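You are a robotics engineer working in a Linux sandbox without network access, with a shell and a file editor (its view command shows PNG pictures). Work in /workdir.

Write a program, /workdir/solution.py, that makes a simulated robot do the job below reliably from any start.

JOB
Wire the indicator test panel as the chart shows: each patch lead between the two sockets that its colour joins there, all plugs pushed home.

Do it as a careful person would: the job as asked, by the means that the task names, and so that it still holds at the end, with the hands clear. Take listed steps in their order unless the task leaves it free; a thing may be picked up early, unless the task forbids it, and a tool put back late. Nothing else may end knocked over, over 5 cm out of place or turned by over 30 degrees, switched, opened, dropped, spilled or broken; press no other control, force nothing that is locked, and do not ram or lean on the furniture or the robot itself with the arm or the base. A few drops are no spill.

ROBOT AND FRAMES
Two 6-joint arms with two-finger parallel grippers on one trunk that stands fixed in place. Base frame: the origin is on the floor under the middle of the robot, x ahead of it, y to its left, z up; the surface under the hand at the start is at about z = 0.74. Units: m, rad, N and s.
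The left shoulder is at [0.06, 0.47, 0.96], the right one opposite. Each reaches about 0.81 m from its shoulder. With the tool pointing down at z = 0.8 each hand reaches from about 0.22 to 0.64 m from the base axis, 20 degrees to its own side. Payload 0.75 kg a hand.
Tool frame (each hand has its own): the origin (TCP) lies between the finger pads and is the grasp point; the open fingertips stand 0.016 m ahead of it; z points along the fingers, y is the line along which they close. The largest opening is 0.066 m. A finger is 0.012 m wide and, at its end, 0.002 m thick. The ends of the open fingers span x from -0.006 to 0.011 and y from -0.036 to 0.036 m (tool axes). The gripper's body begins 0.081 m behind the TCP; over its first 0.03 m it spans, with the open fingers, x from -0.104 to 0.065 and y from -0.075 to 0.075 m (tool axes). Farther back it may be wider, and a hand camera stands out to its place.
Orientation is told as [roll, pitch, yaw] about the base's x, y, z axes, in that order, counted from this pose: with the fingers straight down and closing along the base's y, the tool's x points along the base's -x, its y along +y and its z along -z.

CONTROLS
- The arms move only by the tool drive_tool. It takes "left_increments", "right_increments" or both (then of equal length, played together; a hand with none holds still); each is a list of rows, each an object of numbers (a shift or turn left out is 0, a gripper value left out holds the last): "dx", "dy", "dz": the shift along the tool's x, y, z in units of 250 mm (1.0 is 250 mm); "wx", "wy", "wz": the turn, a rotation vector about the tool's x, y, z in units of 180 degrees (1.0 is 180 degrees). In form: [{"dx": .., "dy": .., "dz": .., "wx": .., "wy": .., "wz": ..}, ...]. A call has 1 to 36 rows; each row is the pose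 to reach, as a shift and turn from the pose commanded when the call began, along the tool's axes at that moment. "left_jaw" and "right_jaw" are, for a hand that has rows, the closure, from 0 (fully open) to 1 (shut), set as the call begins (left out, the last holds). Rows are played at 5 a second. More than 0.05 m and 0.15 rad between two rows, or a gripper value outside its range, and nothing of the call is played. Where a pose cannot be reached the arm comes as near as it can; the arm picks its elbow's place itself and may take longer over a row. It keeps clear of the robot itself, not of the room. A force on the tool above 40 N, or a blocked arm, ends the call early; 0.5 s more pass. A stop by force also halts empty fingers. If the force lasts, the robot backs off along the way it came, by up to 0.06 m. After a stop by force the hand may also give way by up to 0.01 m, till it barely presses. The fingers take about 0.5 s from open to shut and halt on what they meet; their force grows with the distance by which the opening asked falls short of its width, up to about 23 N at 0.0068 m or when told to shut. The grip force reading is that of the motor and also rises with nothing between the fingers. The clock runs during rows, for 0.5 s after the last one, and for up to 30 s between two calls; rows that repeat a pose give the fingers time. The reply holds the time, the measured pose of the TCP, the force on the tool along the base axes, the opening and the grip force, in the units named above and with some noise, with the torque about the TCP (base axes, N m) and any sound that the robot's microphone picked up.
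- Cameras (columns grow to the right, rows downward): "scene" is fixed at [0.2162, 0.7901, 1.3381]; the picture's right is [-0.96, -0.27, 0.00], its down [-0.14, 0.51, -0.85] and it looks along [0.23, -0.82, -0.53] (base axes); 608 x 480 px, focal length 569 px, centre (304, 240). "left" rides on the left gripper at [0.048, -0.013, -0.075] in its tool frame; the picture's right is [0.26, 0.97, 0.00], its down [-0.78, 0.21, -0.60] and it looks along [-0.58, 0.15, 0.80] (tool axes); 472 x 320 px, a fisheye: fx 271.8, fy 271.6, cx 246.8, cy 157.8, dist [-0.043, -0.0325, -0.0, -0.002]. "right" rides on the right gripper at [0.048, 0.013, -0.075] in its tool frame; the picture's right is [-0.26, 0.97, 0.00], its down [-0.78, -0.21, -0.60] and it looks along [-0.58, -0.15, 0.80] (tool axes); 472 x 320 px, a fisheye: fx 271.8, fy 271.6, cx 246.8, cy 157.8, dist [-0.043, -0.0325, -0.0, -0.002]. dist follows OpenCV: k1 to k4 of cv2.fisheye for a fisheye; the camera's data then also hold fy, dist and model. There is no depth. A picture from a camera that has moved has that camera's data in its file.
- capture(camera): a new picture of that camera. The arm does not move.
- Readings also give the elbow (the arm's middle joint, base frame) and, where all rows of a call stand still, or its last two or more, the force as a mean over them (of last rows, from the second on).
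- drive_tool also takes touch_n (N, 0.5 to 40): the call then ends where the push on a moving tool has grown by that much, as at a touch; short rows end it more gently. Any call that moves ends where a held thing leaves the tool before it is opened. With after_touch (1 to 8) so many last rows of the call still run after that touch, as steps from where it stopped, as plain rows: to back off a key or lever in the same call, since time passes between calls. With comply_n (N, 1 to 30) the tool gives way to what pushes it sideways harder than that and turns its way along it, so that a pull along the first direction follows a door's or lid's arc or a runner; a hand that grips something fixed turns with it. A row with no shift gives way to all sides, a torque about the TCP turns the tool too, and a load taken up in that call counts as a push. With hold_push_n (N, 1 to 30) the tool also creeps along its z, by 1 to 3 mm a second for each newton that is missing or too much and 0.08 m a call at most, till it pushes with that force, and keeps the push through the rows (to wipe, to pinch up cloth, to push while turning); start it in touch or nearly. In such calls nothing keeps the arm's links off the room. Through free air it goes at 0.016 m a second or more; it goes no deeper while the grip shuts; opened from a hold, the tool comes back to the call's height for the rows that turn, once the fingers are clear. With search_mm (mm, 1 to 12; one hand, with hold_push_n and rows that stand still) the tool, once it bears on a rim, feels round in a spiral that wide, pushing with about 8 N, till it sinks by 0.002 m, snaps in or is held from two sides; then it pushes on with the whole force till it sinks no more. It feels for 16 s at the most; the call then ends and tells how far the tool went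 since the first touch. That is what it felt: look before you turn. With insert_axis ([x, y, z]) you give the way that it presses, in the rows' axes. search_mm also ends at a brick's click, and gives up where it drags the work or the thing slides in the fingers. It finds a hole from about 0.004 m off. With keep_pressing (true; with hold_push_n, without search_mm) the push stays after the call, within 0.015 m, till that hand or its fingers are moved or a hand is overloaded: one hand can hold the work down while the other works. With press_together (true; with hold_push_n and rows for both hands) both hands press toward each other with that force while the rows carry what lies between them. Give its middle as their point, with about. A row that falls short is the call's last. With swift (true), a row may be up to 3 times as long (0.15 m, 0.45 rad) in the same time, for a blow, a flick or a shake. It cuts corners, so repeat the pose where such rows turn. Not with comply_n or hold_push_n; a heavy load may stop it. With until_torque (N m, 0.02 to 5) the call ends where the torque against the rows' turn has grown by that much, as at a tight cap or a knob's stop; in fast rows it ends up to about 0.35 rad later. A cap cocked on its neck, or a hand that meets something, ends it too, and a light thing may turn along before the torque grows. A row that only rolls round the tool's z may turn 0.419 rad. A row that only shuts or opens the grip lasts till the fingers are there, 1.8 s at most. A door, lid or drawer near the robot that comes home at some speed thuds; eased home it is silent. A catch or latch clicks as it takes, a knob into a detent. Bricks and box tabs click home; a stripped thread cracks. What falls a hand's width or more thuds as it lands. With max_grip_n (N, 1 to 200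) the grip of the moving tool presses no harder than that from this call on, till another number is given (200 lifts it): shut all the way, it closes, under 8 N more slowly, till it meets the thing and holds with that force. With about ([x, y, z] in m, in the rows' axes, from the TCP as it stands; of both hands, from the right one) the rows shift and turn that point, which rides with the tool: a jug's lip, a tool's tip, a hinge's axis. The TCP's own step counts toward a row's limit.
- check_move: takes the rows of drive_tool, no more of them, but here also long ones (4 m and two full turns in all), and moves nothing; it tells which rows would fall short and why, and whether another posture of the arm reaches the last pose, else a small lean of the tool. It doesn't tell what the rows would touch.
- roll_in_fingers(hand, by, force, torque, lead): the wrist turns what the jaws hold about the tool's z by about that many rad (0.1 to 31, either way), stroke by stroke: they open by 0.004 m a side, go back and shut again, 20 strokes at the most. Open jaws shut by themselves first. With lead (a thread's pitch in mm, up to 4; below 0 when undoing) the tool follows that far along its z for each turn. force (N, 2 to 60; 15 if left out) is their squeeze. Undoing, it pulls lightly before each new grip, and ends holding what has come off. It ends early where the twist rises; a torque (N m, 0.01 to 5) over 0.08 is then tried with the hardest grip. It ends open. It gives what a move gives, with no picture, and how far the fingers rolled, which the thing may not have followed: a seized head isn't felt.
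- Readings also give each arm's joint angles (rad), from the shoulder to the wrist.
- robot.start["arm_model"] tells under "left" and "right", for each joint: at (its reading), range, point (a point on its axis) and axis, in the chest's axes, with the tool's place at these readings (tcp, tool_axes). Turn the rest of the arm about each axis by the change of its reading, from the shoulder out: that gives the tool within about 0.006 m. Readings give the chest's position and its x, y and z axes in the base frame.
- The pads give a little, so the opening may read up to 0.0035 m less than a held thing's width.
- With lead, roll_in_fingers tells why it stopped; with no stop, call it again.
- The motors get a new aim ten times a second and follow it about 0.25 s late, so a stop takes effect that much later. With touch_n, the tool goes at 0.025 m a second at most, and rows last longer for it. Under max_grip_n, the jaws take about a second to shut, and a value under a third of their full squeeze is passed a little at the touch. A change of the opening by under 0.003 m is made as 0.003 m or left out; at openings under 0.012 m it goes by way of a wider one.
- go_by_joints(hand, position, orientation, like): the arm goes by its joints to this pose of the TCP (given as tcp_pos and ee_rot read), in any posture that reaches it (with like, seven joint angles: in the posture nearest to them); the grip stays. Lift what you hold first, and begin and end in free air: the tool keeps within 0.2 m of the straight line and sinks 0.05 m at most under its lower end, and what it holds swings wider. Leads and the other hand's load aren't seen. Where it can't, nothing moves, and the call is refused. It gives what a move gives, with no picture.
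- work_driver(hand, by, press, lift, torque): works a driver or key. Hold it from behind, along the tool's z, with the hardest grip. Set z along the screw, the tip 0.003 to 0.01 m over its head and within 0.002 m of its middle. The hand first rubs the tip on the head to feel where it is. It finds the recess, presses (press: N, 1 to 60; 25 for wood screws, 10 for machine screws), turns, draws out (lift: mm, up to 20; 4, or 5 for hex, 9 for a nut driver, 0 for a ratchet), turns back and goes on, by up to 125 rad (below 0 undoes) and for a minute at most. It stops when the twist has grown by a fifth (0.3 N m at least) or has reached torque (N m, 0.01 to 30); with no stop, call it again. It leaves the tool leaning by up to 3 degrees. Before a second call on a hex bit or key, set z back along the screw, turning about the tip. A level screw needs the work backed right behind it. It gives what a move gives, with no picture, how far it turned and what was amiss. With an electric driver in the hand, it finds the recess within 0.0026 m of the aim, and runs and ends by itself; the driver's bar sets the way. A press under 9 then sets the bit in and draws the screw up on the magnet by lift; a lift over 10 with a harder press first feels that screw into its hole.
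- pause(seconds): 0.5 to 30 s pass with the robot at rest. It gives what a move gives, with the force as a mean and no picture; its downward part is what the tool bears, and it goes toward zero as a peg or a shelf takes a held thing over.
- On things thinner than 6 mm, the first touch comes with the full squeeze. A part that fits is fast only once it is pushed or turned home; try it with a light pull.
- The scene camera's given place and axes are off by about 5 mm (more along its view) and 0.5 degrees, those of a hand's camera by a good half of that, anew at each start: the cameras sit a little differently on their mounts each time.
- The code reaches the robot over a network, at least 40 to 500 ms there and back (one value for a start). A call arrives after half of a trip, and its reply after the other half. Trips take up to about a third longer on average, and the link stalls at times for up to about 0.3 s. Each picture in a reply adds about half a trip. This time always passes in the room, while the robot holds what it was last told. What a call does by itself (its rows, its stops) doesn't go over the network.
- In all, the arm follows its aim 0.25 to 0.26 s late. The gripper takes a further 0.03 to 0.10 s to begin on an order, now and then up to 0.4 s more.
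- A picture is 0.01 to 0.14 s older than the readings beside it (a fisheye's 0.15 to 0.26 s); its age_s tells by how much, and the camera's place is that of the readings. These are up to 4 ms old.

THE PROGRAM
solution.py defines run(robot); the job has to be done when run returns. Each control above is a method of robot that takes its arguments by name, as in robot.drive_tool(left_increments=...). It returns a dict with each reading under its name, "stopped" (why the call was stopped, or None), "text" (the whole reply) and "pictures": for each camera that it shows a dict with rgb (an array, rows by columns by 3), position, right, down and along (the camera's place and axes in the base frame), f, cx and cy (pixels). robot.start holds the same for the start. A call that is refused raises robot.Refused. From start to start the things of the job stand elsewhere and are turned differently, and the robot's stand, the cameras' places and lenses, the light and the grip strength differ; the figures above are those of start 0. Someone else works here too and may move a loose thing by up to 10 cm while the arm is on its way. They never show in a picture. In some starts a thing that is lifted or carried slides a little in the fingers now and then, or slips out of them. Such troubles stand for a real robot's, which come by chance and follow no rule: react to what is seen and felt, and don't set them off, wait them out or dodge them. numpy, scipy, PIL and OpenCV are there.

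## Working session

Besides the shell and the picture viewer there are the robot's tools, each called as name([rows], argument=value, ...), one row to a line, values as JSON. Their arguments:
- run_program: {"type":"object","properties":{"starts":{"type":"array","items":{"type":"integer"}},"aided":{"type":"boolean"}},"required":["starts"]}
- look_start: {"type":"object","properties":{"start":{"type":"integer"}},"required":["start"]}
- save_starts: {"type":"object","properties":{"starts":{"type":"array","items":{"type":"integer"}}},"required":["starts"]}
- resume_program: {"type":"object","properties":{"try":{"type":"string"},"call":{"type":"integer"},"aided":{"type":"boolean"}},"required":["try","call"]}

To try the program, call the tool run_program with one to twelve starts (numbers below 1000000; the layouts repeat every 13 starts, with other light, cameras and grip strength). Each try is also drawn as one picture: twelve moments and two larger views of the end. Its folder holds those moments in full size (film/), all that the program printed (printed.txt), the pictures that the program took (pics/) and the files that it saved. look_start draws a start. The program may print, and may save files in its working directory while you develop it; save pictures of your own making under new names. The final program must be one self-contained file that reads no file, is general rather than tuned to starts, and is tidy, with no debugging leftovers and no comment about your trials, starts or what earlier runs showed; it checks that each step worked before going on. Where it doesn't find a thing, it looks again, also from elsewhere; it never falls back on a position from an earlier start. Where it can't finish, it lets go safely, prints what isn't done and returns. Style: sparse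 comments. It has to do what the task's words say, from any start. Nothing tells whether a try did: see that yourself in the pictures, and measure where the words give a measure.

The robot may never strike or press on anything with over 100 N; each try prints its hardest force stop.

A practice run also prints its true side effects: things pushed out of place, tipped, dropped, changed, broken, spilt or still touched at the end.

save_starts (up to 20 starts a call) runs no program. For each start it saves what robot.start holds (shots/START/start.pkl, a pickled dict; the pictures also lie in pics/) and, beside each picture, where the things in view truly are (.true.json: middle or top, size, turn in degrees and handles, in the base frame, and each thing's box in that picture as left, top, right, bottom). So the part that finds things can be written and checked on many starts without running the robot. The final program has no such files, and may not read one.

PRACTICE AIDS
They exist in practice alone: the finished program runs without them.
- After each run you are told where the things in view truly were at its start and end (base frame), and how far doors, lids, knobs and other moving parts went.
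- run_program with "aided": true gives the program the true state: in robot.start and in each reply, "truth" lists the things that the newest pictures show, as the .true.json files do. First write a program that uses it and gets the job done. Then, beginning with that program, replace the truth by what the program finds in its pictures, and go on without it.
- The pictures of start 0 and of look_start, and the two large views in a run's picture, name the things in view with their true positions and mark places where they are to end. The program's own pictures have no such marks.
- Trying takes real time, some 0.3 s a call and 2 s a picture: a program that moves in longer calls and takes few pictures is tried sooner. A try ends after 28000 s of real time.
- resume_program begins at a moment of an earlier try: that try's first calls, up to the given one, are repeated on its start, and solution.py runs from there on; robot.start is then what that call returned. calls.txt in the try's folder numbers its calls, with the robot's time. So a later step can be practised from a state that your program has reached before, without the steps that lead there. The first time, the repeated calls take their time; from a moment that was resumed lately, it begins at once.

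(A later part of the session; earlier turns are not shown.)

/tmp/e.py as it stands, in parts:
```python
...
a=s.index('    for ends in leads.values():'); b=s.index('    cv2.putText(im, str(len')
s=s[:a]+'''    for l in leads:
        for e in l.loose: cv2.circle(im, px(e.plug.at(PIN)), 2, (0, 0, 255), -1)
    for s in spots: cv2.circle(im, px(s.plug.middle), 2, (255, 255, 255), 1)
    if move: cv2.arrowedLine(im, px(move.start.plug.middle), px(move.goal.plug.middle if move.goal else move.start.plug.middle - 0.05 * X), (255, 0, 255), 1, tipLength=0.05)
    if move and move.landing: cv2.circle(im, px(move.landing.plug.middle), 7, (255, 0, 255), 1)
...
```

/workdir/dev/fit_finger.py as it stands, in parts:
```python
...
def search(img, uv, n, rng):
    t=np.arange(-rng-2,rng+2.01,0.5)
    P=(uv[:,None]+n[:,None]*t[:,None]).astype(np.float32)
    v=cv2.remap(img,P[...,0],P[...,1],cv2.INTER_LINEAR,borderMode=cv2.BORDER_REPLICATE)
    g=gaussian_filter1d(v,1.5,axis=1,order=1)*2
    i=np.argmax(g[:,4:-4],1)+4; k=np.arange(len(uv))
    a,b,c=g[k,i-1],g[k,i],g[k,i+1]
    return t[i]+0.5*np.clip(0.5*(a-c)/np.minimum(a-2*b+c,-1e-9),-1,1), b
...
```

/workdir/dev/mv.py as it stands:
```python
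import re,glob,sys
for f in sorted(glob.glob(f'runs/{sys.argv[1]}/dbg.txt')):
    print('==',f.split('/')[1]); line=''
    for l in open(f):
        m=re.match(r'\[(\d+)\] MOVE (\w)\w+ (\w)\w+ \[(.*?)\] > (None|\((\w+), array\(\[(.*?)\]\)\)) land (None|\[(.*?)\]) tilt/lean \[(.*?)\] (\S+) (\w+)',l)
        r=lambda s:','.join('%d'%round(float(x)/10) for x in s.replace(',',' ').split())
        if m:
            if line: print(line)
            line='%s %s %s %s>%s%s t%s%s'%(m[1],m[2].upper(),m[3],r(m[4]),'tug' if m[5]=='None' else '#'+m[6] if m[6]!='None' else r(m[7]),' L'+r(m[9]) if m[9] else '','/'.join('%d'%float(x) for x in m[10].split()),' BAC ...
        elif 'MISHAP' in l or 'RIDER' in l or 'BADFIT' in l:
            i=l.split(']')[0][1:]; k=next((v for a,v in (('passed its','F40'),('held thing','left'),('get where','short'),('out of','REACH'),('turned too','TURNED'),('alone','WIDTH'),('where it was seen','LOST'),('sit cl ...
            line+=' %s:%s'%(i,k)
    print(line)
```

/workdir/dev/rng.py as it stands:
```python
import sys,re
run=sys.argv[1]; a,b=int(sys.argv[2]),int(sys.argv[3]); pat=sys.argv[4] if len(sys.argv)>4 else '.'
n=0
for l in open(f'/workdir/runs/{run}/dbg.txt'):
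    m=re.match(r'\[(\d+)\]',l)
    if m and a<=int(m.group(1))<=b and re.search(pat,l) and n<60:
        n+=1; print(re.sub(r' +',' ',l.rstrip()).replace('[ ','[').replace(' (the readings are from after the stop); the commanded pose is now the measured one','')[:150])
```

```bash
cd /workdir; cat src/30_plug.py; cat dev/hook.py; cat dev/vw.py; cat dev/sc.py
```

```text
# ---------------------------------------------------------------- the plugs

PIN, BODY, RELIEF = 0.016, 0.029, 0.011
RADIUS, ROUNDING, RELIEF_RADII = 0.0062, 0.0003, (0.0042, 0.0026)
LYING_Z = 0.0064


class Plug:
    """Where a plug is: the middle of its body's front, and the direction of its pin."""

    def __init__(self, colour, front, axis):
        self.colour, self.front, self.axis = colour, np.array(front, float), unit(axis)

    def at(self, ahead):
        return self.front + ahead * self.axis

    @property
    def yaw(self):
        return np.arctan2(self.axis[1], self.axis[0])

    @property
    def middle(self):
        return self.at(-BODY / 2)

    def near(self, other, distance):
        return np.linalg.norm(self.middle - other.middle) < distance

    def carried(self, place, axes):
        """From the frame of a tool at this pose to the frame that the pose is given in."""
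        return Plug(self.colour, place + axes @ self.front, axes @ self.axis)

    def seen_from(self, place, axes):
        return self.carried(-axes.T @ place, axes.T)


def backdrop(rgb, colour):
    """An image that is dark where it has the colour."""
    r, g, b = np.moveaxis(rgb.astype(np.float32), -1, 0)
    return {"black": np.minimum(r, 130), "red": 1.35 * g - r, "green": r - g, "yellow": 1.6 * b - (r + g) / 2}[colour]


def plug_contour(camera_ahead):
    """Rows of (way ahead, radius, angle from the camera's side, end) for a plug's outline; end is 0 along the sides."""
    rows = []
    for side in (1, -1):
        rows += [(-share * BODY, RADIUS, side, 0) for share in np.linspace(0.08, 0.92, 10)]
        rows += [(-BODY - share * RELIEF, np.interp(share, (0, 1), RELIEF_RADII), side, 0) for share in np.linspace(0.4, 0.9, 5)]
    beyond_front, beyond_rear = np.pi * (camera_ahead > 0), np.pi * (camera_ahead < -BODY)
    rows += [(-ROUNDING, RADIUS - ROUNDING, angle + beyond_front, 1) for angle in np.linspace(-1.3, 1.3, 15)]
    rows += [(ROUNDING - BODY, RADIUS - ROUNDING, angle + beyond_rear, -1) for angle in np.outer((1, -1), np.linspace(0.93, 1.33, 5)).ravel()]
    return np.array(rows).T


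def plug_outline(view, plug, contour):
    ahead, radius, angle, end = contour
    offset = view.position - plug.front
    toward = offset - (offset @ plug.axis) * plug.axis
    taper = np.where(ahead < -BODY, (RELIEF_RADII[0] - RELIEF_RADII[1]) / RELIEF, 0.0)
    grazing = np.arccos(np.clip((radius - taper * (ahead - offset @ plug.axis)) / np.linalg.norm(toward), -1, 1))
    angle = np.where(end == 0, angle * grazing, angle)
    radial = np.outer(np.cos(angle), unit(toward)) + np.outer(np.sin(angle), np.cross(plug.axis, unit(toward)))
    points = plug.front + np.outer(ahead, plug.axis) + radius[:, None] * radial
    tangents = np.where(end[:, None] == 0, plug.axis + taper[:, None] * radial, np.cross(plug.axis, radial))
    normals = unit(np.cross(points - view.position, tangents))
    normals *= np.sign((normals * (0.3 * radial + np.outer(end, plug.axis))).sum(1))[:, None]
    return view.outline(points + ROUNDING * np.abs(end)[:, None] * normals, tangents, normals)


def fit_plug(view, guess, spreads, pivot=-BODY / 2, reaches=(10, 6, 3, 2, 1.5), start=None, up=Z):
    """Fits a plug's outline. spreads: how far it may be off along itself, sideways, up, in yaw and in pitch."""
    side = unit(np.cross(up, guess.axis))
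    frame = np.column_stack([guess.axis, side, np.cross(guess.axis, side)])
    contour = plug_contour((view.position - guess.front) @ guess.axis)

    def moved(x):
        axis = unit(frame @ [1, x[3], x[4]])
        return Plug(guess.colour, guess.at(pivot) + frame @ x[:3] - pivot * axis, axis)

    def outline(x):
        pixels, normals = plug_outline(view, moved(x), contour)
        return pixels + x[5] * normals, normals

    fit = EdgeFit(view, backdrop(view.rgb, guess.colour), outline, np.zeros(6), variances(spreads, 0.2), reaches, 2.5, start=start)
    fit.plug, fit.moved, fit.front_rim = moved(fit.x), moved, contour[3] > 0
    return fit


def best_fit(fits):
    return max(fits, key=lambda fit: fit.inliers.sum() - 0.1 * fit.surprise ** 2)


def fit_pin(view, body):
    """The fitted plug, pitched so that the tip of its grey pin is where it shows against the wood; or None."""
    red, _, blue = np.moveaxis(view.rgb.astype(np.float32) + 10, -1, 0)
    contour = np.array([(PIN - 0.0005, 0.0017, angle, 1) for angle in np.linspace(-0.9, 0.9, 7)]).T
    fit = EdgeFit(view, 100 * (red - blue) / (red + blue), lambda x: plug_outline(view, body.moved(x), contour),
                  body.x, 4 * body.cov, (6, 3, 2, 1.5), 1.5)
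    plog('  pin', int(fit.inliers.sum()), round(fit.surprise, 1), np.degrees(fit.x[4] - body.x[4]))  #DBG
    return body.moved(fit.x) if fit.inliers.sum() >= 5 and fit.surprise < 2.2 else None


def riders(view, plug, foremost=0.013):
    """The points along a held plug at which another lead's cord hides it."""
    aheads = np.arange(-BODY - RELIEF, foremost, 0.0005)
    axis = plug.front + aheads[:, None] * plug.axis
    aside = np.outer((aheads > 0.002 - BODY) & (aheads < -0.002), 0.6 * RADIUS * unit(np.cross(plug.axis, view.position - plug.middle)))
    lines = view.project(np.array([axis - aside, axis, axis + aside]))
    image = cv2.GaussianBlur(view.rgb, (0, 0), 1.0).astype(np.float32) / 80
    tint = view.pick(image, lines)
    bright = tint.max(axis=2) + 0.1
    around = view.pick(cv2.morphologyEx(image.max(axis=2), cv2.MORPH_CLOSE, disc(11)), lines) + 0.1
    shares = {**hues(tint), "black": (1 - bright / around) * (np.ptp(tint, axis=2) < 0.35 * bright)}
    hidden = np.any([share > 0.47 for colour, share in shares.items() if colour != plug.colour], axis=0) & view.sees(lines)
    RIDE[:] = [(float(np.sort((share * view.sees(lines)).max(axis=0))[-3]), c) for c, share in shares.items() if c != plug.colour]  #DBG
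    return axis[cv2.erode(hidden.astype(np.uint8), np.ones((1, 3)), borderValue=0).any(axis=0)]
RIDE = []  #DBG


# ======== development hook
import pickle, traceback, time
np.set_printoptions(precision=1, suppress=True, linewidth=200)
def _same(a, b):
    if isinstance(a, dict): return isinstance(b, dict) and a.keys() == b.keys() and all(_same(a[k], b[k]) for k in a)
    if isinstance(a, (list, tuple)): return isinstance(b, (list, tuple)) and len(a) == len(b) and all(_same(x, y) for x, y in zip(a, b))
    return a == b or (isinstance(a, float) and abs(a - b) < 1e-5)
class Diverged(BaseException): pass
class Rec:
    def __init__(s, robot):
        s.r = robot; s.Refused = robot.Refused; s.old = []
        if RESUME: s.old = pickle.load(open(RESUME[0], 'rb'))[:RESUME[1] + 1]
        s.start = s.old[0][2] if s.old else robot.start
        s.log = [('start', {}, s.start)]; s.truth = s.start.get('truth')
    def __getattr__(s, name):
        def f(**kw):
            k = len(s.log)
            if k < len(s.old):
                if s.old[k][0] != name or not _same(s.old[k][1], kw): plog('DIVERGED', name, s.old[k][0]); print('DIVERGED at', k); raise Diverged()
                r = s.old[k][2]
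            else:
                try: r = getattr(s.r, name)(**kw)
                except s.Refused as e: plog('REFUSED', name, str(e)[:300]); raise
            s.log.append((name, kw, r))
            if r.get('truth') is not None: s.truth = r['truth']
            if r.get('stopped'): plog('STOPPED', r['stopped'])
            extra = [l for l in r.get('text', '').split('\n') if l and not l.startswith(('stops so far', 'time', 'left', 'right', 'chest', 'taken', 'stopped'))]
            if extra: plog('TEXT', extra)
            return r
        return f
REC = None
def plog(*a):
    with open('dbg.txt', 'a') as f: print('[%d]' % (len(REC.log) - 1), *[round(float(x), 4) if isinstance(x, (float, np.floating)) else x for x in a], file=f)
VIEWS = []; ORG = [np.zeros(3)]
def note_view(h, v, before):
    P, A = h.pose(); f = h.face_fit; ORG[0] = h.origin
    d = (P - before[0]) * 1000
    if not h.located or np.abs(d).max() > 2.5: plog('  look', h.name[0], h.located, 'corr', d, np.degrees(turn_between(before[1], A)), 'sd', np.sqrt(np.diag(h.cov))[:3] * 1000, f and (int(f.inliers.sum()), round(float(f.share), 2), round(float(f.surprise), 1)))
    VIEWS.append((len(REC.log) - 1, h.name, v, P, A, h.width, REC.truth))
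def tstr(p):
    ts = [t for t in REC.truth or [] if t['name'].endswith(p.colour + ' banana plug')]
    if not ts: return ''
    t = min(ts, key=lambda t: np.linalg.norm(np.array(t['centre']) - ORG[0] - p.at(-0.012)))
    return 'TRUE %s %d %d' % ((np.array(t['centre']) - ORG[0]) * 1000, t['yaw'] - 90, t['tilt'])
MOST_MOVES = 24; MAPS = []
def top_picture(tables):
    nearest = np.argmin([np.where(t.seen, t.range, np.inf) for t in tables], axis=0)
    ims = np.array([t.view.rectify(TABLE)[0] * t.seen[..., None] for t in tables])
    return np.ascontiguousarray(np.take_along_axis(ims, nearest[None, ..., None], axis=0)[0]).astype(np.uint8)
def note_plan(tables, leads, spots, move):
    im = top_picture(tables); px = lambda p: tuple(int(round(float(a))) for a in table_cells(np.r_[p[:2], 0]))
    for l in leads:
        for e in l.loose: cv2.circle(im, px(e.plug.at(PIN)), 2, (0, 0, 255), -1)
    for s in spots: cv2.circle(im, px(s.plug.middle), 2, (255, 255, 255), 1)
    if move: cv2.arrowedLine(im, px(move.start.plug.middle), px(move.goal.plug.middle if move.goal else move.start.plug.middle - 0.05 * X), (255, 0, 255), 1, tipLength=0.05)
    if move and move.landing: cv2.circle(im, px(move.landing.plug.middle), 7, (255, 0, 255), 1)
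    cv2.putText(im, str(len(REC.log) - 1), (70, 260), 0, 0.5, (255, 0, 255))
    MAPS.append(im[:, 65:-65]); ims = MAPS + [0 * MAPS[0]] * (-len(MAPS) % 3)
    cv2.imwrite('maps.png', np.vstack([np.hstack(ims[i:i + 3]) for i in range(0, len(ims), 3)])[..., ::-1])
_run = run
def run(robot):
    global REC
    REC = Rec(robot)
    try:
        _run(REC)
    except Diverged:
        pass
    except Exception:
        plog(traceback.format_exc()); print('CRASH', traceback.format_exc()[-600:])
    finally:
        pickle.dump(REC.log, open('log.pkl', 'wb'))
        pickle.dump([(i, n, {k: x for k, x in v.__dict__.items() if k not in ('rgb', 'clear')}, P, A, w, t) for i, n, v, P, A, w, t in VIEWS], open('views.pkl', 'wb'))
exec(open('/workdir/dev/lib.py').read())
ims=[]; half=int(sys.argv[1])
for a in sys.argv[2:]:
    run,idx=a.split(':'); idx=[int(x) for x in idx.split(',')]
    vs=load_views(f'runs/{run}/views.pkl')
    for k in idx:
        i,n,v,P,A,w,t=min(vs,key=lambda v:abs(v[0]-k))
        im=np.ascontiguousarray(cv2.resize(crop(v,P+A@np.array([0,0,0.0]),half,1,1.4),(300,300),interpolation=cv2.INTER_CUBIC)); cv2.putText(im,'%s/%d'%(run[-2:],i),(3,14),0,0.5,(255,0,255)); ims.append(im)
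sheet(ims,5)
exec(open('/workdir/dev/lib.py').read())
ims=[]
for a in sys.argv[1:]:
    run,idx=a.split(':'); log=pickle.load(open(f'runs/{run}/log.pkl','rb'))
    sc=[i for i,(n,k,r) in enumerate(log) if k.get('camera')=='scene']
    for k in idx.split(','):
        i=sc[int(k)]; im=np.ascontiguousarray(log[i][2]['pictures']['scene']['rgb'][0:400,60:460]); cv2.putText(im,'%s/%d'%(run[-2:],i),(3,14),0,0.5,(255,0,255)); ims.append(im)
sheet(ims,4)
```

```bash
cd /workdir; python3 dev/rng.py 016_start69 440 625 'MOVE|MISHAP|lying|grip|measured|held|seen black|tug|PLAN|pin'; python3 dev/vw.py 90 016_start69:468,470,472,475,478,517,519,599,601,625 ; ls view
```

```text
[463] seen black [-160.1 -95.9] -41 55 0.013 {} TRUE [-149.4 -100. 7. ] -41 90
[463] PLAN br black 4.1475 [0.0] [-19 -27]0.3 [-19 -27]0.7 [-14 -18]0.0 [-10 -16]0.3 [-19 -10]0.5 [-14 -6]0.0 [-14 -5]0.0 [-19 -1]1.7 [-13 9]3.5 [-13 
[463] MOVE right black [-162. -94.3] > (6, array([-14.5, -183.5])) land None tilt/lean [15. 8. 10.] 0.013 False
[465] lying [-160.2 -96.1 6.8] [-40.9 0.2] 1.0 53 TRUE [-149.4 -100. 7. ] -41 90
[467] lying [-159.8 -96.3 6.8] [-40.9 0.3] 1.0 55 TRUE [-149.4 -100. 7. ] -41 90
[469] lying [-159.5 -96.5 6.8] [-40.9 0.3] 1.0 55 TRUE [-149.4 -100. 7. ] -41 90
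[472] lying [-158.9 -97. 6.6] [-40.7 0.1] 0.87 48 TRUE [-149.4 -100. 7. ] -41 90
[472] before grip [2.8 0.1 11.6]
[473] grip 0.0115
[475] held tip [-138.9 -117.9 29.1] mid [-159.8 -99.3 28.7] yp [-41.7 0.7] x [-0.2 0.1 0.6] 0.83 29 1.3 TRUE [-150.4 -103. 29. ] -42 90
[475] pin 7 0.8 -2.5889
[475] measured [-139.5 -117.3 29.2] yp [-41.7 -1.5] x [-0.5 0.1 1. ] 0.9639 0.83 True
[479] held tip [-74.3 -182.2 39.3] mid [-102.3 -181.1 40.4] yp [-2.1 -2.1] x [-0.1 0.9 -0.4] 0.57 20 2.2 TRUE [-91.4 -186. 38. ] 5 112
[479] pin 7 0.4 2.1772
[479] measured [-75.5 -183.7 47.9] yp [-4.3 20. ] x [0.5 -0.1 -2.6] 21.2905 1.0 True
[479] MISHAP the black plug has turned too far in the fingers
[483] held tip [-142.1 -118. 39.3] mid [-160.8 -99.6 29.5] yp [-44.6 20.6] x [0.1 -0.1 -0.1] 0.95 36 0.5 TRUE [-150.4 -103. 29. ] -36 113
[512] seen black [-156.6 -100. ] -51 55 0.017 {} TRUE [-146.4 -104. 7. ] -51 90
[512] PLAN br black 6.0926 [1.5] [-19 -27]0.3 [-19 -27]0.6 [-14 -18]0.0 [-10 -16]0.2 [-19 -10]0.5 [-14 -6]0.0 [-14 -5]0.0 [-19 -1]1.7 [-14 11]4.0 [-13
[512] MOVE right black [-158.1 -98. ] > (6, array([-14.5, -183.5])) land None tilt/lean [20. 16. 10.] 0.017 False
[514] lying [-156.2 -99.6 6.6] [-51.5 0.1] 1.0 54 TRUE [-146.4 -104. 7. ] -51 90
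[516] lying [-156.2 -98.9 6.5] [-51.5 0.2] 1.0 55 TRUE [-146.4 -104. 7. ] -51 90
[518] lying [-156.3 -98.9 6.6] [-51.5 0.2] 1.0 55 TRUE [-146.4 -104. 7. ] -51 90
[520] lying [-156.1 -99.2 6.6] [-51.3 0.3] 0.98 54 TRUE [-146.4 -104. 7. ] -51 90
[520] before grip [6.3 -0.8 19.3]
[521] grip 0.0
[521] MISHAP the fingers didn't close on the black plug alone
[538] seen black [-154.2 -98.3] -51 55 0.009 {} TRUE [-143.4 -103. 7. ] -50 90
[538] PLAN br black 7.5366 [3.0] [-19 -27]0.3 [-19 -27]0.6 [-14 -18]0.0 [-10 -16]0.2 [-19 -10]0.6 [-14 -6]0.0 [-14 -6]0.0 [-19 -1]1.7 [-14 6]4.0 [-13 
[538] MOVE left black [-155.8 -96.4] > None land None tilt/lean [20. -0. 0.] 0.046 False
[540] lying [-153.7 -98. 6.4] [-50.7 0.2] 1.0 55 TRUE [-143.4 -103. 7. ] -50 90
[542] lying [-153.7 -97.6 6.5] [-50.8 0.4] 0.98 54 TRUE [-143.4 -103. 7. ] -50 90
[544] lying [-153.3 -97.6 6.5] [-50.6 0.3] 0.98 54 TRUE [-143.4 -103. 7. ] -50 90
[547] lying [-153.3 -97.8 6.3] [-50.9 0.2] 0.95 52 TRUE [-143.4 -103. 7. ] -50 90
[548] tug 0.0025
[569] seen black [-91.9 -100.5] -46 55 0.017 {'g': 0.11, 'b': 0.04} TRUE [-81.4 -105. 7. ] -46 90
[569] PLAN rb black 6.0886 [0.6] [-19 -27]0.3 [-19 -27]0.6 [-14 -18]0.0 [-10 -16]0.2 [-19 -10]0.5 [-14 -6]0.0 [-14 -6]0.0 [-19 -1]1.7 [-14 5]4.0 [-13 
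[569] MOVE right black [-93.6 -98.7] > (6, array([-14.5, -183.5])) land None tilt/lean [15. 16. 10.] 0.017 False
[571] lying [-91.6 -100.2 6.7] [-46.6 0.2] 1.0 55 TRUE [-81.4 -105. 7. ] -46 90
[573] lying [-91.5 -100. 6.7] [-46.6 0.3] 0.98 54 TRUE [-81.4 -105. 7. ] -46 90
[575] lying [-91.6 -99.9 6.6] [-46.4 0.2] 0.89 49 TRUE [-81.4 -105. 7. ] -46 90
[578] lying [-90.5 -96. 6.6] [-46.4 0.4] 0.29 16 TRUE [-77.4 -100. 6. ] -39 90
[578] MISHAP the black plug isn't where it was seen
[594] seen black [-89.5 -97.8] -45 54 0.021 {'g': 0.1} TRUE [-78.4 -102. 6. ] -44 90
[594] PLAN br black 7.609 [2.0] [-17 -27]0.3 [-19 -27]0.4 [-14 -17]0.0 [-11 -16]0.2 [-19 -10]0.8 [-14 -6]0.0 [-14 -6]0.0 [-19 -1]1.7 [-14 5]4.0 [-13 1
[594] MOVE right black [-91.2 -96. ] > (6, array([-14.5, -183.5])) land None tilt/lean [15. 16. 10.] 0.021 False
[596] lying [-89.1 -97.5 6.7] [-44.3 0.2] 1.0 55 TRUE [-78.4 -102. 6. ] -44 90
[598] lying [-89.1 -97.3 6.7] [-44.3 0.3] 1.0 55 TRUE [-78.4 -102. 6. ] -44 90
[600] lying [-89.1 -97.3 6.7] [-44.4 0.3] 0.98 54 TRUE [-78.4 -102. 6. ] -44 90
[602] lying [-89.1 -97.4 6.7] [-44.5 0.3] 0.96 53 TRUE [-78.4 -102. 6. ] -44 90
[602] before grip [5.1 -1. 18.2]
[603] grip 0.0
[603] MISHAP the fingers didn't close on the black plug alone
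[620] seen black [-85.9 -94.5] -42 55 0.013 {'g': 0.16} TRUE [-75.4 -98. 6. ] -41 90
[620] PLAN br black 9.2882 [3.7] [-19 -27]0.3 [-19 -27]0.6 [-14 -18]0.0 [-10 -16]0.2 [-19 -10]0.5 [-14 -6]0.0 [-14 -5]0.0 [-19 -1]1.7 [-14 6]4.0 [-13 
[620] MOVE left black [-87.7 -92.8] > None land None tilt/lean [20. -0. 0.] 0.046 False
[622] lying [-85.6 -93.8 6.5] [-41.7 0.2] 1.0 55 TRUE [-75.4 -98. 6. ] -41 90
[624] lying [-85.7 -93.4 6.5] [-41.4 0.3] 1.0 55 TRUE [-75.4 -98. 6. ] -41 90
a.png
c37.png
hands.png
m.png
m2.png
scenes_a.png
scenes_b.png
```

View /workdir/view/m.png

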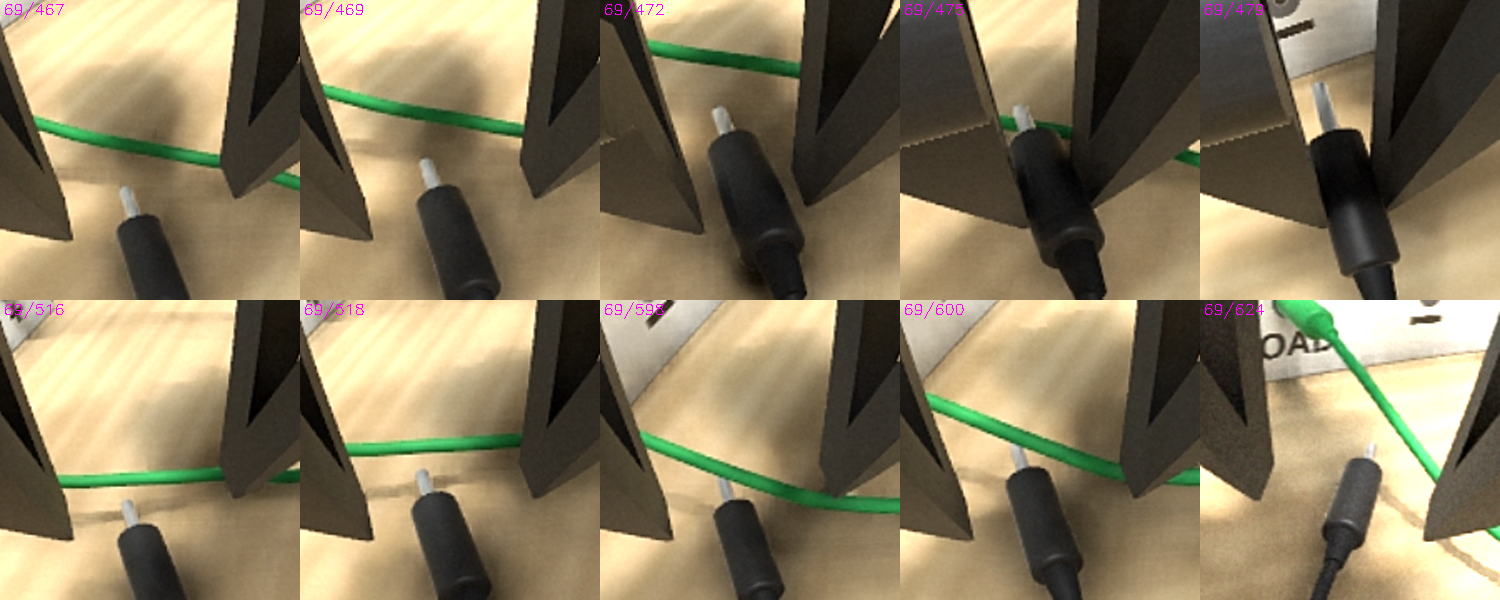

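```bash
cd /workdir; python3 dev/rng.py 016_start69 473 480; echo; python3 dev/rng.py 016_start72 262 275 | grep -v ' go '; echo;  python3 dev/rng.py 016_start75 190 203| grep -v ' go '; grep -H measured runs/01[3-6]*/dbg.txt | python3 -c "
import sys,re
for l in sys.stdin:
    m=re.search(r'runs/(\S+)/dbg.txt:\[(\d+)\].*x \[(.*?)\] (\S+)',l)
    x=[float(a) for a in m.group(3).split()]; p=float(m.group(4))
    if abs(p)>5 or abs(x[0])>2: print(m.group(1),m.group(2),x,round(p))
"
```

```text
[473] grip 0.0115
[474] go r [-162.7 -100.4 39.9] err [1.3 0.6 -0.2] [0.3 -0.6 -0.6] F [8.7 15.9 -5.2] w 0.0115
[475] held tip [-138.9 -117.9 29.1] mid [-159.8 -99.3 28.7] yp [-41.7 0.7] x [-0.2 0.1 0.6] 0.83 29 1.3 TRUE [-150.4 -103. 29. ] -42 90
[475] pin 7 0.8 -2.5889
[475] measured [-139.5 -117.3 29.2] yp [-41.7 -1.5] x [-0.5 0.1 1. ] 0.9639 0.83 True
[476] go r [-161.8 -99.9 71.9] err [-0.8 0.1 -0.1] [0.1 0.2 0. ] F [-0.9 -2. -6.3] w 0.0115
[477] go r [-102.2 -185.6 72.3] err [0.5 2.4 3.7] [0.3 -0.3 -0.2] F [10.1 11.5 -3.9] w 0.0115
[478] go r [-102.2 -185.6 50.3] err [0.6 1.2 1.3] [0.2 0.1 -0.2] F [1.4 2.3 4.5] w 0.0115
[479] held tip [-74.3 -182.2 39.3] mid [-102.3 -181.1 40.4] yp [-2.1 -2.1] x [-0.1 0.9 -0.4] 0.57 20 2.2 TRUE [-91.4 -186. 38. ] 5 112
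[479] pin 7 0.4 2.1772
[479] measured [-75.5 -183.7 47.9] yp [-4.3 20. ] x [0.5 -0.1 -2.6] 21.2905 1.0 True
[479] MISHAP the black plug has turned too far in the fingers
[480] go r [-102.4 -184.2 50.6] err [-0.2 -0.2 -0.6] [0. 0.1 -0.1] F [-0.3 -0.1 2.9] w 0.0115

[274] held tip [-72. 180.7 40.5] mid [-100. 179.9 41.3] yp [1.6 -1.7] x [-0.2 -0.4 -0.8] 0.4 14 1.7 TRUE [-113.9 177.8 39. ] -3 106
[274] pin 0 0.0 0.0
[274] measured [-73.6 180.3 47.5] yp [0.1 15.3] x [-0.7 -0. -2.3] 17.3541 1.0 False
[274] MISHAP the yellow plug has turned too far in the fingers

[190] lying [-139.6 -93. 6.2] [-21. 4.7] 0.98 54 TRUE [-141.4 -92.7 7. ] -21 90
[192] lying [-139.5 -92.8 6.3] [-20.9 3.7] 0.85 47 TRUE [-141.4 -92.7 7. ] -21 90
[195] lying [-139.1 -93. 6.6] [-21.4 3.1] 0.78 43 TRUE [-141.4 -92.7 7. ] -21 90
[195] before grip [3.7 0. 12.4]
[196] grip 0.0116
[198] held tip [-114. -104. 25.7] mid [-140.3 -94.7 24.5] yp [-19.5 2.5] x [-0.3 -0.3 0.2] 1.0 36 1.3 TRUE [-143.4 -94.7 25. ] -20 89
[198] pin 7 1.2 -3.4684
[198] measured [-115.7 -103.4 25.2] yp [-20.5 -2.3] x [-0.9 -0.2 0.9] -1.3583 1.0 True
[202] held tip [-72.3 -184.1 39.5] mid [-100.3 -183.6 40.3] yp [-1. -1.6] x [0.3 0.7 0.1] 0.38 13 1.6 TRUE [-101.4 -185.7 37. ] 3 106
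[202] pin 0 0.0 0.0
[202] measured [-73.1 -184.1 46.1] yp [0.5 15.4] x [0.6 -0.1 -1.8] 17.7186 1.0 False
[202] MISHAP the black plug has turned too far in the fingersTraceback (most recent call last):
  File "<string>", line 5, in <module>
    x=[float(a) for a in m.group(3).split()]; p=float(m.group(4))
                         ^^^^^^^
AttributeError: 'NoneType' object has no attribute 'group'
```

```bash
cd /workdir; python3 dev/mv.py '016_*' | cut -c1-160 | grep -v '^$' | awk 'BEGIN{ORS=" | "} /^==/{printf "\n"} {print}' | cut -c1-900
```

```text
== 016_start66 | 35 R g -6,-13>#7 L-19,-10 t20/0/0 103:F40 117:left | 153 R g -17,-9>#5 t20/0/20 202:F40 | 240 L b -5,25>#3 L-18,-6 t20/0/-10 | 334 R b -15,-7>#6 t20/8/0 | 403 L r -12,6>#0 L-16,10 t20/0/0 465:left | 489 L r -14,11>#2 t15/0/0 | 558 R y -12,-18>#4 L-16,4 t20/0/30 | 640 L y -15,-3>#1 t20/0/0 | 
== 016_start67 | 35 L b -8,26>#3 L-19,-11 t15/0/0 | 123 R b -18,-9>#6 t20/8/10 | 192 L r -4,7>tug t20/0/0 | 223 L r -10,7>#0 L-16,6 t15/0/0 236:left | 264 L r -9,7>#0 L-16,6 t15/0/0 290:left | 317 L r -4,3>tug t20/0/0 | 348 L r -9,2>#0 L-16,6 t15/0/0 360:rider 413:left | 450 L r -13,6>#2 t15/0/0 | 516 R y -5,-28>-16,-26 L-14,-10 t20/0/0 | 566 L y -17,-16>#1 L-16,6 t20/-8/0 628:left 642:left 658:left | 698 L y -14,5>#4 t15/0/-20 745:left | 785 R g -5,-11>#5 L-16,-20 t25/8/20 796:short | 825 R g -5,-12>#5 L-16,-20 t25/8/20 885:left 906:F40 921:left | 962 R g -14,-17>#7 t20/0/0 | 
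== 016_start68 | 35 L r -11,4>#0 L-14,8 t20/0/0 | 118 L r -14,10>#2 t20/0/0 | 189 R g -5,-14>#7 L-14,-12 t20/0/0 | 273 R g -13,-14>#5 t20/0/10 320:left | 357 L b -3,18>#3 L-14,-6 t20/0/-10 | 450 L b -12,-5>-14,-6 t20/0/0 | 484 R b -13,-7>#6 t15/16/10 | 551 R y -9,-20>#4 L-14,3 t20/0/30 578:REACH | 611 L y -12,1>#1 L-14,8 t20/0/0 | 704 L y -14,6>#4 t20/0/-20 751:F40 | 
== 016_start69 | 35 L y -11,-14>#1 L-19,5 t20/-8/0 | 128 L y -17,4>#4 t15/0/-10 174:left | 213 R g -12,-6>#7 L-14,-16 t20/16/0 | 295 R g -12,-16>#5 t25/0/20 | 369 L b -10,23>#3 L-19,-10 t15/0/0 | 463 R b -16,-9>#6 t15/8/10 479:TURNED | 512 R b -16,-10>#6 t20/16/10 521:WIDTH | 538 L b -16,-10>tug t20/0/0 | 569 R b -9,-10>#6 t15/16/10 578:LOST | 594 R b -9,-10>#6 t15/16/10 603:WIDTH | 620 L b -9,-9>tug t20/0/0 | 651 L b -14,-10>tug t20/0/0 | 682 L b -8,-10>tug t20/0/0 | 713 R b -14,-10>#6 t20/16/10 722:WIDTH | 739 L b -14,-10>tug t20/0/0 | 770 L b -8,-10>tug t20/0/0 | 801 R b -14,-11>#6 t20/16/10 810:WIDTH | 827 L b -13,-10>tug t20/0/0 | 896 R b -7,-11>#6 t15/16/10 908:rider 910:rider 912:rider 912:UNCLEAR | 945 R b -7,-11>#6 t20/16/10 954:WIDTH | 971 L b -7,-11>tug t20/0/0 | 1002 L b -13,-10>tug t20/0/0 | 1033 L b -6,-10>tug t20/0/0 | 1064 R b -11,-10>#6 t20/8/10 1076:rider 1078:rider 108
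== 016_start70 | 35 L r -7,5>#0 L-14,10 t25/-8/0 | 119 L r -13,10>#2 t20/0/-10 | 189 L b -5,20>#3 L-14,-2 t20/0/-30 | 274 R b -10,-2>#6 t20/0/0 | 355 R y -5,-26>#4 L-14,4 t15/0/10 | 443 L y -13,-2>#1 t25/-8/0 | 515 R g -7,-10>#5 L-14,-20 t20/0/0 | 600 R g -7,-15>#7 t20/0/0 | 
== 016_start71 | 35 R g -7,-8>#7 L-16,-10 t20/8/0 | 120 R g -9,-7>#5 t25/0/10 | 192 R y -12,-20>#4 L-19,5 t20/0/30 219:REACH | 252 L b -8,26>#3 L-16,-7 t15/0/-10 321:F40 345:F40 | 407 R b -16,-6>#6 t20/8/0 | 479 L r -10,7>#0 L-16,10 t20/0/0 | 563 L r -14,10>#2 t15/0/0 | 630 L y -19,6>#4 L-19,10 t25/0/-20 701:F40 | 741 L y -17,9>#1 t20/0/0 | 
== 016_start72 | 35 R g -10,-5>#7 L-16,-11 t20/16/0 | 119 R g -14,-11>#5 t20/0/20 | 192 R y -13,-19>-18,-1 L-10,-16 t20/0/8 | 242 L y -17,-1>#1 L-13,2 t20/0/0 274:TURNED | 307 L b -13,23>#3 L-10,-8 t15/0/-10 | 394 R b -9,-6>#6 t20/8/0 | 462 L y -18,13>#1 L-19,10 t20/0/0 | 549 L y -17,11>#4 t20/0/-20 602:F40 622:F40 648:left 670:F40 | 688 L r -13,10>#0 L-14,7 t20/0/0 | 766 L r -13,7>#2 t20/0/0 | 
== 016_start73 | 35 R g -11,-8>#7 L-16,-12 t20/8/0 | 122 R g -15,-12>#5 t20/0/20 174:F40 | 212 L b -14,19>#3 L-18,-4 t20/0/-10 | 327 R b -14,-6>#6 t20/8/0 | 394 L r -12,9>#0 L-16,16 t20/0/0 455:left 478:F40 | 515 L r -13,15>#2 t15/0/0 | 582 R y -8,-29>#4 L-16,4 t25/0/30 650:left | 674 L y -15,-2>#1 t20/0/0 766:left | 
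== 016_start74 | 35 L b -10,20>#3 L-10,-3 t20/0/-20 114:left | 131 R b -9,-1>#6 t20/0/0 | 211 L r -9,7>#0 L-12,14 t20/0/0 272:left | 311 L r -11,14>#2 t20/0/-10 | 382 R y -11,-27>#4 L-14,4 t20/0/10 | 467 L y -12,-1>#1 t20/-8/0 | 537 R g -7,-14>#7 L-12,-6 t20/0/0 | 623 R g -11,-8>#5 t20/0/0 | 
== 016_start75 | 35 L b -14,21>#3 L-16,-10 t15/0/-10 101:left 122:F40 136:left | 186 R b -14,-9>#6 t20/0/0 202:TURNED | 235 R b -14,-9>#6 t20/0/0 291:left | 331 L r -11,8>#0 L-16,10 t20/0/0 399:F40 | 436 L r -15,11>#2 t20/0/0 481:left 495:left | 535 R y -15,-21>-14,-24 L-19,-16 t20/0/0 | 585 L y -18,-18>#1 L-14,8 t20/-25/0 | 673 L y -11,-1>#4 t25/0/-20 | 743 R g -8,-9>#7 L-14,-7 t20/8/0 | 824 R g -13,-9>#5 t20/0/20 | 
== 016_start76 | 35 R g -10,-5>#7 L-16,-11 t25/0/0 106:F40 | 130 R g -14,-12>#5 t20/0/20 187:F40 | 236 L b -10,21>#3 L-16,-4 t20/0/-10 | 320 R b -15,-3>#6 t25/0/0 | 391 L r -7,9>#0 L-16,10 t20/0/0 | 474 L r -11,6>#2 t20/0/0 530:F40 553:F40 | 591 R y -14,-17>#4 L-16,4 t20/0/30 603:rider | 679 L y -7,-1>tug t20/-8/0 | 710 L y -3,2>tug t20/-8/0 | 741 L y -7,4>tug t15/-8/0 753:short | 770 L y -8,5>tug t15/-8/0 782:short | 799 L y -9,6>tug t15/-8/0 811:short | 828 L y -10,7>#1 t20/0/0 | 
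== 016_start77 | 35 R g -8,-8>#5 L-14,-25 t25/0/10 104:F40 118:left 141:F40 | 178 R g -14,-23>#7 t20/0/0 223:left | 264 L b -7,27>#3 L-14,-6 t15/0/-10 330:left | 369 R b -13,-4>#6 t20/8/0 | 435 L r -2,2>tug t15/-16/0 | 466 L r -4,5>tug t20/-8/0 473:short | 489 L r -7,5>#2 L-14,24 t15/-8/0 501:rider | 574 L r -13,22>#0 t20/0/0 619:left | 658 R y -16,-20>-10,-22 L-14,-8 t20/0/0 | 708 R y -10,-22>#4 L-19,0 t25/0/30 790:F40 | 829 L y -18,-2>#1 t20/0/0 933:left | 
```

```bash
cd /workdir; grep -H ' measured \[' runs/01[0-6]*/dbg.txt | python3 -c "
import sys,re
n=0
for l in sys.stdin:
    m=re.search(r'runs/(\S+)/dbg.txt:\[(\d+)\] +measured \[(.*?)\].* x \[(.*?)\] (\S+)',l)
    if not m: continue
    n+=1
    x=[float(a) for a in m.group(4).split()]; p=float(m.group(5)); t=[round(float(a)) for a in m.group(3).split()]
    if abs(p)>7 or abs(x[0])>2.5: print(m.group(1),m.group(2),t,x,round(p))
print(n)
"; python3 dev/rng.py 016_start75 196 203 ' go '; python3 dev/rng.py 016_start72 250 275 ' go |measured'
```

```text
013_start31 776 [-101, -62, 34] [-4.3, -0.0, 7.3] 18
013_start31 918 [-74, -249, 44] [-0.4, -0.2, -0.8] 8
013_start33 697 [-91, 149, 30] [-1.9, -0.7, -1.1] 10
013_start33 701 [-72, -104, 36] [1.6, 0.5, 0.9] -11
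014_start45 367 [-29, 1, 18] [0.1, -0.1, 0.0] -9
014_start48 277 [-76, -106, 48] [0.1, -0.0, -1.7] 19
014_start49 795 [-150, 49, 29] [3.7, 0.1, 0.1] 0
016_start67 974 [-114, -166, 31] [1.4, 0.1, 0.6] 15
016_start69 402 [-73, 34, 43] [0.5, 0.0, -1.0] 7
016_start69 479 [-76, -184, 48] [0.5, -0.1, -2.6] 21
016_start72 274 [-74, 180, 48] [-0.7, -0.0, -2.3] 17
016_start75 202 [-73, -184, 46] [0.6, -0.1, -1.8] 18
016_start75 617 [-73, 184, 45] [0.7, 0.1, -0.8] 10
661
[197] go r [-141.1 -93.5 38.7] err [-0.3 -0.2 -1.1] [0.1 0.2 0.1] F [6.5 10.6 -5.3] w 0.0116
[199] go r [-141.5 -93.9 72.8] err [-0.2 -1.4 0.3] [-0.2 -0.1 -0.2] F [-1.6 -1.8 -6.1] w 0.0116
[200] go r [-101.5 -183.6 73.3] err [0.4 1. 1.8] [0.3 -0.3 -0.3] F [8.7 10.1 -3.3] w 0.0116
[201] go r [-101.5 -183.6 51.3] err [1. -0.5 0.7] [0.1 -0.4 -0. ] F [1.9 2.2 3.5] w 0.0116
[203] go r [-100.2 -184.3 51.1] err [-0.1 -0.1 -0.5] [-0. 0.1 -0.1] F [1.6 1.7 3.2] w 0.0116
[250] go l [-171.5 -10.9 17.7] err [-0.6 0.3 0.3] [0.2 -0.2 0.2] F [-6.5 9.9 9.7] w 0.022
[253] go l [-172.2 -11.1 38.7] err [0.1 0.6 -0.8] [-0. -0. 0.2] F [6. -9.8 -6.4] w 0.0117
[254] measured [-143. -7. 26.2] yp [8.1 -1.7] x [0.4 -0. -0.1] 0.8583 1.0 True
[255] go l [-171.7 -10.9 72.4] err [-0.6 0.9 -0.4] [0.1 0.3 0.4] F [-1. 2.1 -5.5] w 0.0117
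[256] go l [-129.7 -6.5 117.9] err [0.2 -1.7 2.5] [-0.5 -0.3 0.1] F [4.2 -8. -7.5] w 0.0117
[258] go l [-129.1 -8.3 132.9] err [0.8 0.7 -0.1] [0.2 0. -0.1] F [4.1 -7.5 -6.8] w 0.0117
[259] go l [-129.1 -8.3 147.9] err [-0.6 -0. -0.3] [-0.3 0.2 -0.3] F [4.2 -8.7 -7.1] w 0.0117
[260] go l [-129.1 -8.3 162.9] err [-0.2 -0.3 -0.6] [0.1 0.3 -0. ] F [0.5 -1.4 -6.1] w 0.0117
[261] go l [-129.1 -8.3 177.9] err [-0.5 0.2 1.7] [-0.1 0. -0. ] F [2. -2. -5.8] w 0.0117
[262] go l [-129.1 -8.3 192.9] err [-1.8 -0. -1.9] [0.3 0.3 -0.3] F [-0.7 3.2 -6.5] w 0.0117
[263] go l [-129.1 -8.3 207.9] err [-0.7 -0.2 -0.4] [0.3 0. -0.1] F [-1.4 -0.2 -4.9] w 0.0117
[264] go l [-129.1 -8.3 222.9] err [0.3 0.4 -1.2] [0.3 -0.1 -0. ] F [-0.3 0.5 -5.9] w 0.0117
[265] go l [-129.6 -6.9 236.5] err [-0.8 -1.5 2.2] [-0. -0.3 -0. ] F [5.9 -9.2 -3.8] w 0.0117
[266] go l [-129.6 -6.9 251.5] err [0.2 0.6 -1.6] [-0.1 -0.1 -0. ] F [-1.6 0.9 -8.5] w 0.0117
[267] go l [-129.6 -6.9 266.5] err [-0.6 -0.1 -0.5] [0.1 0.2 0. ] F [-1.2 0.5 -7.6] w 0.0117
[268] go l [-130.7 -7.3 544.2] err [1.1 2.5 -1. ] [0. 0. 0.3] F [-1.3 -1.5 -5.6] w 0.0117
[269] go l [-71.4 4.7 524.2] err [0.1 0.6 2. ] [-0.2 -0.2 0.1] F [-6.7 9.6 -5.5] w 0.0117
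[271] go l [-188.1 175.8 132.8] err [1.9 -2.3 3.2] [-0.3 -0.5 -0.1] F [-5.4 4.9 1.5] w 0.0117
[272] go l [-103. 183.6 72.9] err [-2.7 -0.6 -1. ] [0.1 0.2 -0.3] F [-8.4 6.5 0.8] w 0.0117
[273] go l [-103. 183.6 50.9] err [1.6 -2.2 0.9] [-0.2 -0.2 -0.2] F [-0.5 1.1 4. ] w 0.0117
[274] measured [-73.6 180.3 47.5] yp [0.1 15.3] x [-0.7 -0. -2.3] 17.3541 1.0 False
[275] go l [-100.8 180.5 52.6] err [-0.6 0.2 -0.9] [0. 0.2 0.1] F [-8.2 5.4 1.8] w 0.0117
```

```bash
cd /workdir; python3 -c "
import cv2
im=cv2.imread('runs/016_start76/maps.png'); print(im.shape); h=264
cv2.imwrite('view/a.png',im[2*h:])
"; python3 dev/rng.py 016_start76 679 830 'MOVE|MISHAP|tug|seen y| go l \[-?[0-9.]+ +-?[0-9.]+ +[0-9]{1,2}\.' | cut -c1-130 | head -50
```

```text
(1320, 1611, 3)
[679] seen yellow [-68.5 -11.5] 18 55 0.009 {'y': 0.07} TRUE [-74.2 -11.7 7. ] 19 90
[679] MOVE left yellow [-70.9 -12.3] > None land None tilt/lean [20. -8. 0.] 0.046 False
[680] go l [-104.7 -13.3 75.1] err [-1.6 1.5 -0.5] [0.4 0.1 0.2] F [-8.4 11.5 3.3] w 0.036
[682] go l [-103.6 -16.9 48.1] err [-1.4 -1.6 -0.2] [-0.2 0.1 -0.3] F [-8.1 11.3 4. ] w 0.036
[684] go l [-102.4 -18.2 36.1] err [0.1 -2.5 -0.1] [-0.4 -0.1 -0.1] F [-9. 12.1 3.8] w 0.036
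[686] go l [-100.8 -19.9 20.1] err [-0.8 -0.7 0.8] [-0.1 -0. -0.5] F [-6.4 9.4 3.7] w 0.0221
[687] go l [-100.7 -20. 19.1] err [-0.6 -0.4 -1.4] [0.1 0.1 -0.1] F [-12.1 15.4 8.2] w 0.0223
[689] tug 0.0026
[690] go l [-98.8 -20.3 24.1] err [-0.1 1.4 -4.6] [0.3 0.6 0.4] F [-2.7 2.6 -4.7] w 0.0026
[691] go l [-118.8 -20.3 24.1] err [8.4 1.7 5.3] [-0.3 -0.8 0.3] F [14.3 -14.2 -4.9] w 0.0026
[692] go l [-138.8 -20.3 24.1] err [2.3 1.2 1.6] [-0.1 -0.2 0. ] F [11.3 -13.5 -4.7] w 0.0026
[693] go l [-158.8 -20.3 24.1] err [2.3 1.9 0.5] [0. -0.2 0.3] F [11.9 -13.1 -5.6] w 0.0026
[710] seen yellow [-24.8 25.2] 26 55 0.021 {'b': 1.12} TRUE [-30.2 25.3 7. ] 28 91
[710] MOVE left yellow [-27. 24.1] > None land None tilt/lean [20. -8. 0.] 0.046 False
[711] go l [-60.4 18.5 75.1] err [-0.6 1. -2.3] [0.1 0.7 0.4] F [-10. 10.3 3.1] w 0.036
[713] go l [-58.8 14.8 48.1] err [0.7 0.1 1.3] [0. -0.4 -0.2] F [-9.8 10.8 4.4] w 0.036
[715] go l [-58. 13.2 36.1] err [1.2 -0.9 3.2] [-0.3 -0.4 -0.4] F [-9.6 11.2 5.3] w 0.036
[717] go l [-56.6 11.3 20.1] err [0.7 -2.1 0.7] [-0.3 -0.4 -0. ] F [-11.4 13.4 3.6] w 0.0221
[718] go l [-56.6 11.2 19.1] err [-0.1 -1.5 -0.5] [-0.1 -0.1 0. ] F [-5.4 7.2 6.9] w 0.0221
[720] tug 0.0043
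[721] go l [-55.2 13.7 24.1] err [-1.3 0.8 -1.6] [0.1 0.2 0.4] F [13.1 -15.7 -5.4] w 0.0043
[722] go l [-75.2 13.7 24.1] err [1.2 0.1 -0.4] [0. 0.2 0.1] F [11.8 -13.6 -5.2] w 0.0043
[723] go l [-95.2 13.7 24.1] err [-0. -0.4 2.5] [0. 0.1 0.3] F [10.3 -12.5 -5.2] w 0.0026
[724] go l [-115.2 13.7 24.1] err [-0.6 -0.3 0.5] [-0.2 -0.2 0. ] F [9.7 -11.7 -5.2] w 0.0026
[741] seen yellow [-72.2 45.2] 54 55 0.009 {'b': 0.44} TRUE [-78.2 44.3 7. ] 55 90
[741] MOVE left yellow [-73.7 43.1] > None land None tilt/lean [15. -8. 0.] 0.046 False
[742] go l [-99.9 23.3 74.9] err [-0.2 1.2 -1.1] [0.1 0.2 -0. ] F [-8. 9.8 1.6] w 0.0355
[744] go l [-96.4 20.6 47.9] err [-0.4 -0.7 -0.3] [0. 0. -0.] F [-10.7 11. 3. ] w 0.0355
[746] go l [-94.7 19.9 35.9] err [0.1 -0.6 0.2] [-0.2 -0.1 -0. ] F [-7.9 9.5 2.9] w 0.0355
[748] go l [-93.2 18. 19.9] err [0.9 -1.3 0.6] [-0.4 -0.2 0.3] F [-4.3 5.9 3. ] w 0.0216
[749] go l [-93.1 17.9 18.9] err [0.5 -0.8 -1.2] [-0.1 0. -0.1] F [-6.5 8.6 5. ] w 0.0216
[751] tug 0.0043
[752] go l [-93.7 19.1 23.9] err [0.4 -1.9 0.3] [-0.5 -0.1 0.2] F [10.9 -12. -6.5] w 0.0043
[753] go l [-113.7 19.1 23.9] err [13.1 6.3 8.1] [-0.2 -1.4 0.5] F [18.8 -11. -3.2] w 0.0043
[753] MISHAP the left arm didn't get where it was sent
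[770] seen yellow [-75.4 54.3] 57 55 0.013 {'b': 0.31} TRUE [-81.2 54.3 7. ] 57 90
[770] MOVE left yellow [-76.7 52.2] > None land None tilt/lean [15. -8. 0.] 0.046 False
[771] go l [-101.9 31.1 74.9] err [-2.7 4.1 -3. ] [0.5 0.5 0.5] F [-9.4 10.7 2.2] w 0.0358
[773] go l [-98.4 29.7 47.9] err [3.4 -3.8 3.7] [-0.7 -0.4 -0.1] F [-4.9 5.3 3. ] w 0.0358
[775] go l [-96.8 28.6 35.9] err [1.2 -1. 0.3] [-0.1 -0.4 -0.1] F [-10.7 12.3 2.9] w 0.0358
[777] go l [-94.8 28. 19.9] err [-0.2 -0.5 0.5] [0. -0.1 -0.2] F [-8.6 10.8 4.1] w 0.0218
[778] go l [-94.7 27.9 18.9] err [-0.1 -0.6 -0.7] [0.3 0.1 -0.4] F [-12. 14.1 6.8] w 0.0223
[780] tug 0.0046
[781] go l [-94.7 28.5 23.9] err [0.2 -1. 2.4] [-0. -0.1 -0.1] F [7. -9. -6.7] w 0.0046
[782] go l [-114.7 28.5 23.9] err [11.2 1.3 8.9] [-0.6 -1.3 -0.1] F [17.5 -11.7 -3.9] w 0.0046
[782] MISHAP the left arm didn't get where it was sent
[799] seen yellow [-85. 59.2] 61 55 0.013 {'b': 0.22} TRUE [-90.2 59.3 7. ] 62 90
[799] MOVE left yellow [-86.2 57. ] > None land None tilt/lean [15. -8. 0.] 0.046 False
[800] go l [-109.7 34.1 74.9] err [-1.6 1.5 -2.3] [0.4 0.5 -0.1] F [-7.9 9.4 3.4] w 0.036
[802] go l [-106.2 32.2 47.9] err [0.2 -0.6 0.7] [0. 0.2 0.2] F [-9.2 11. 2.7] w 0.036
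```

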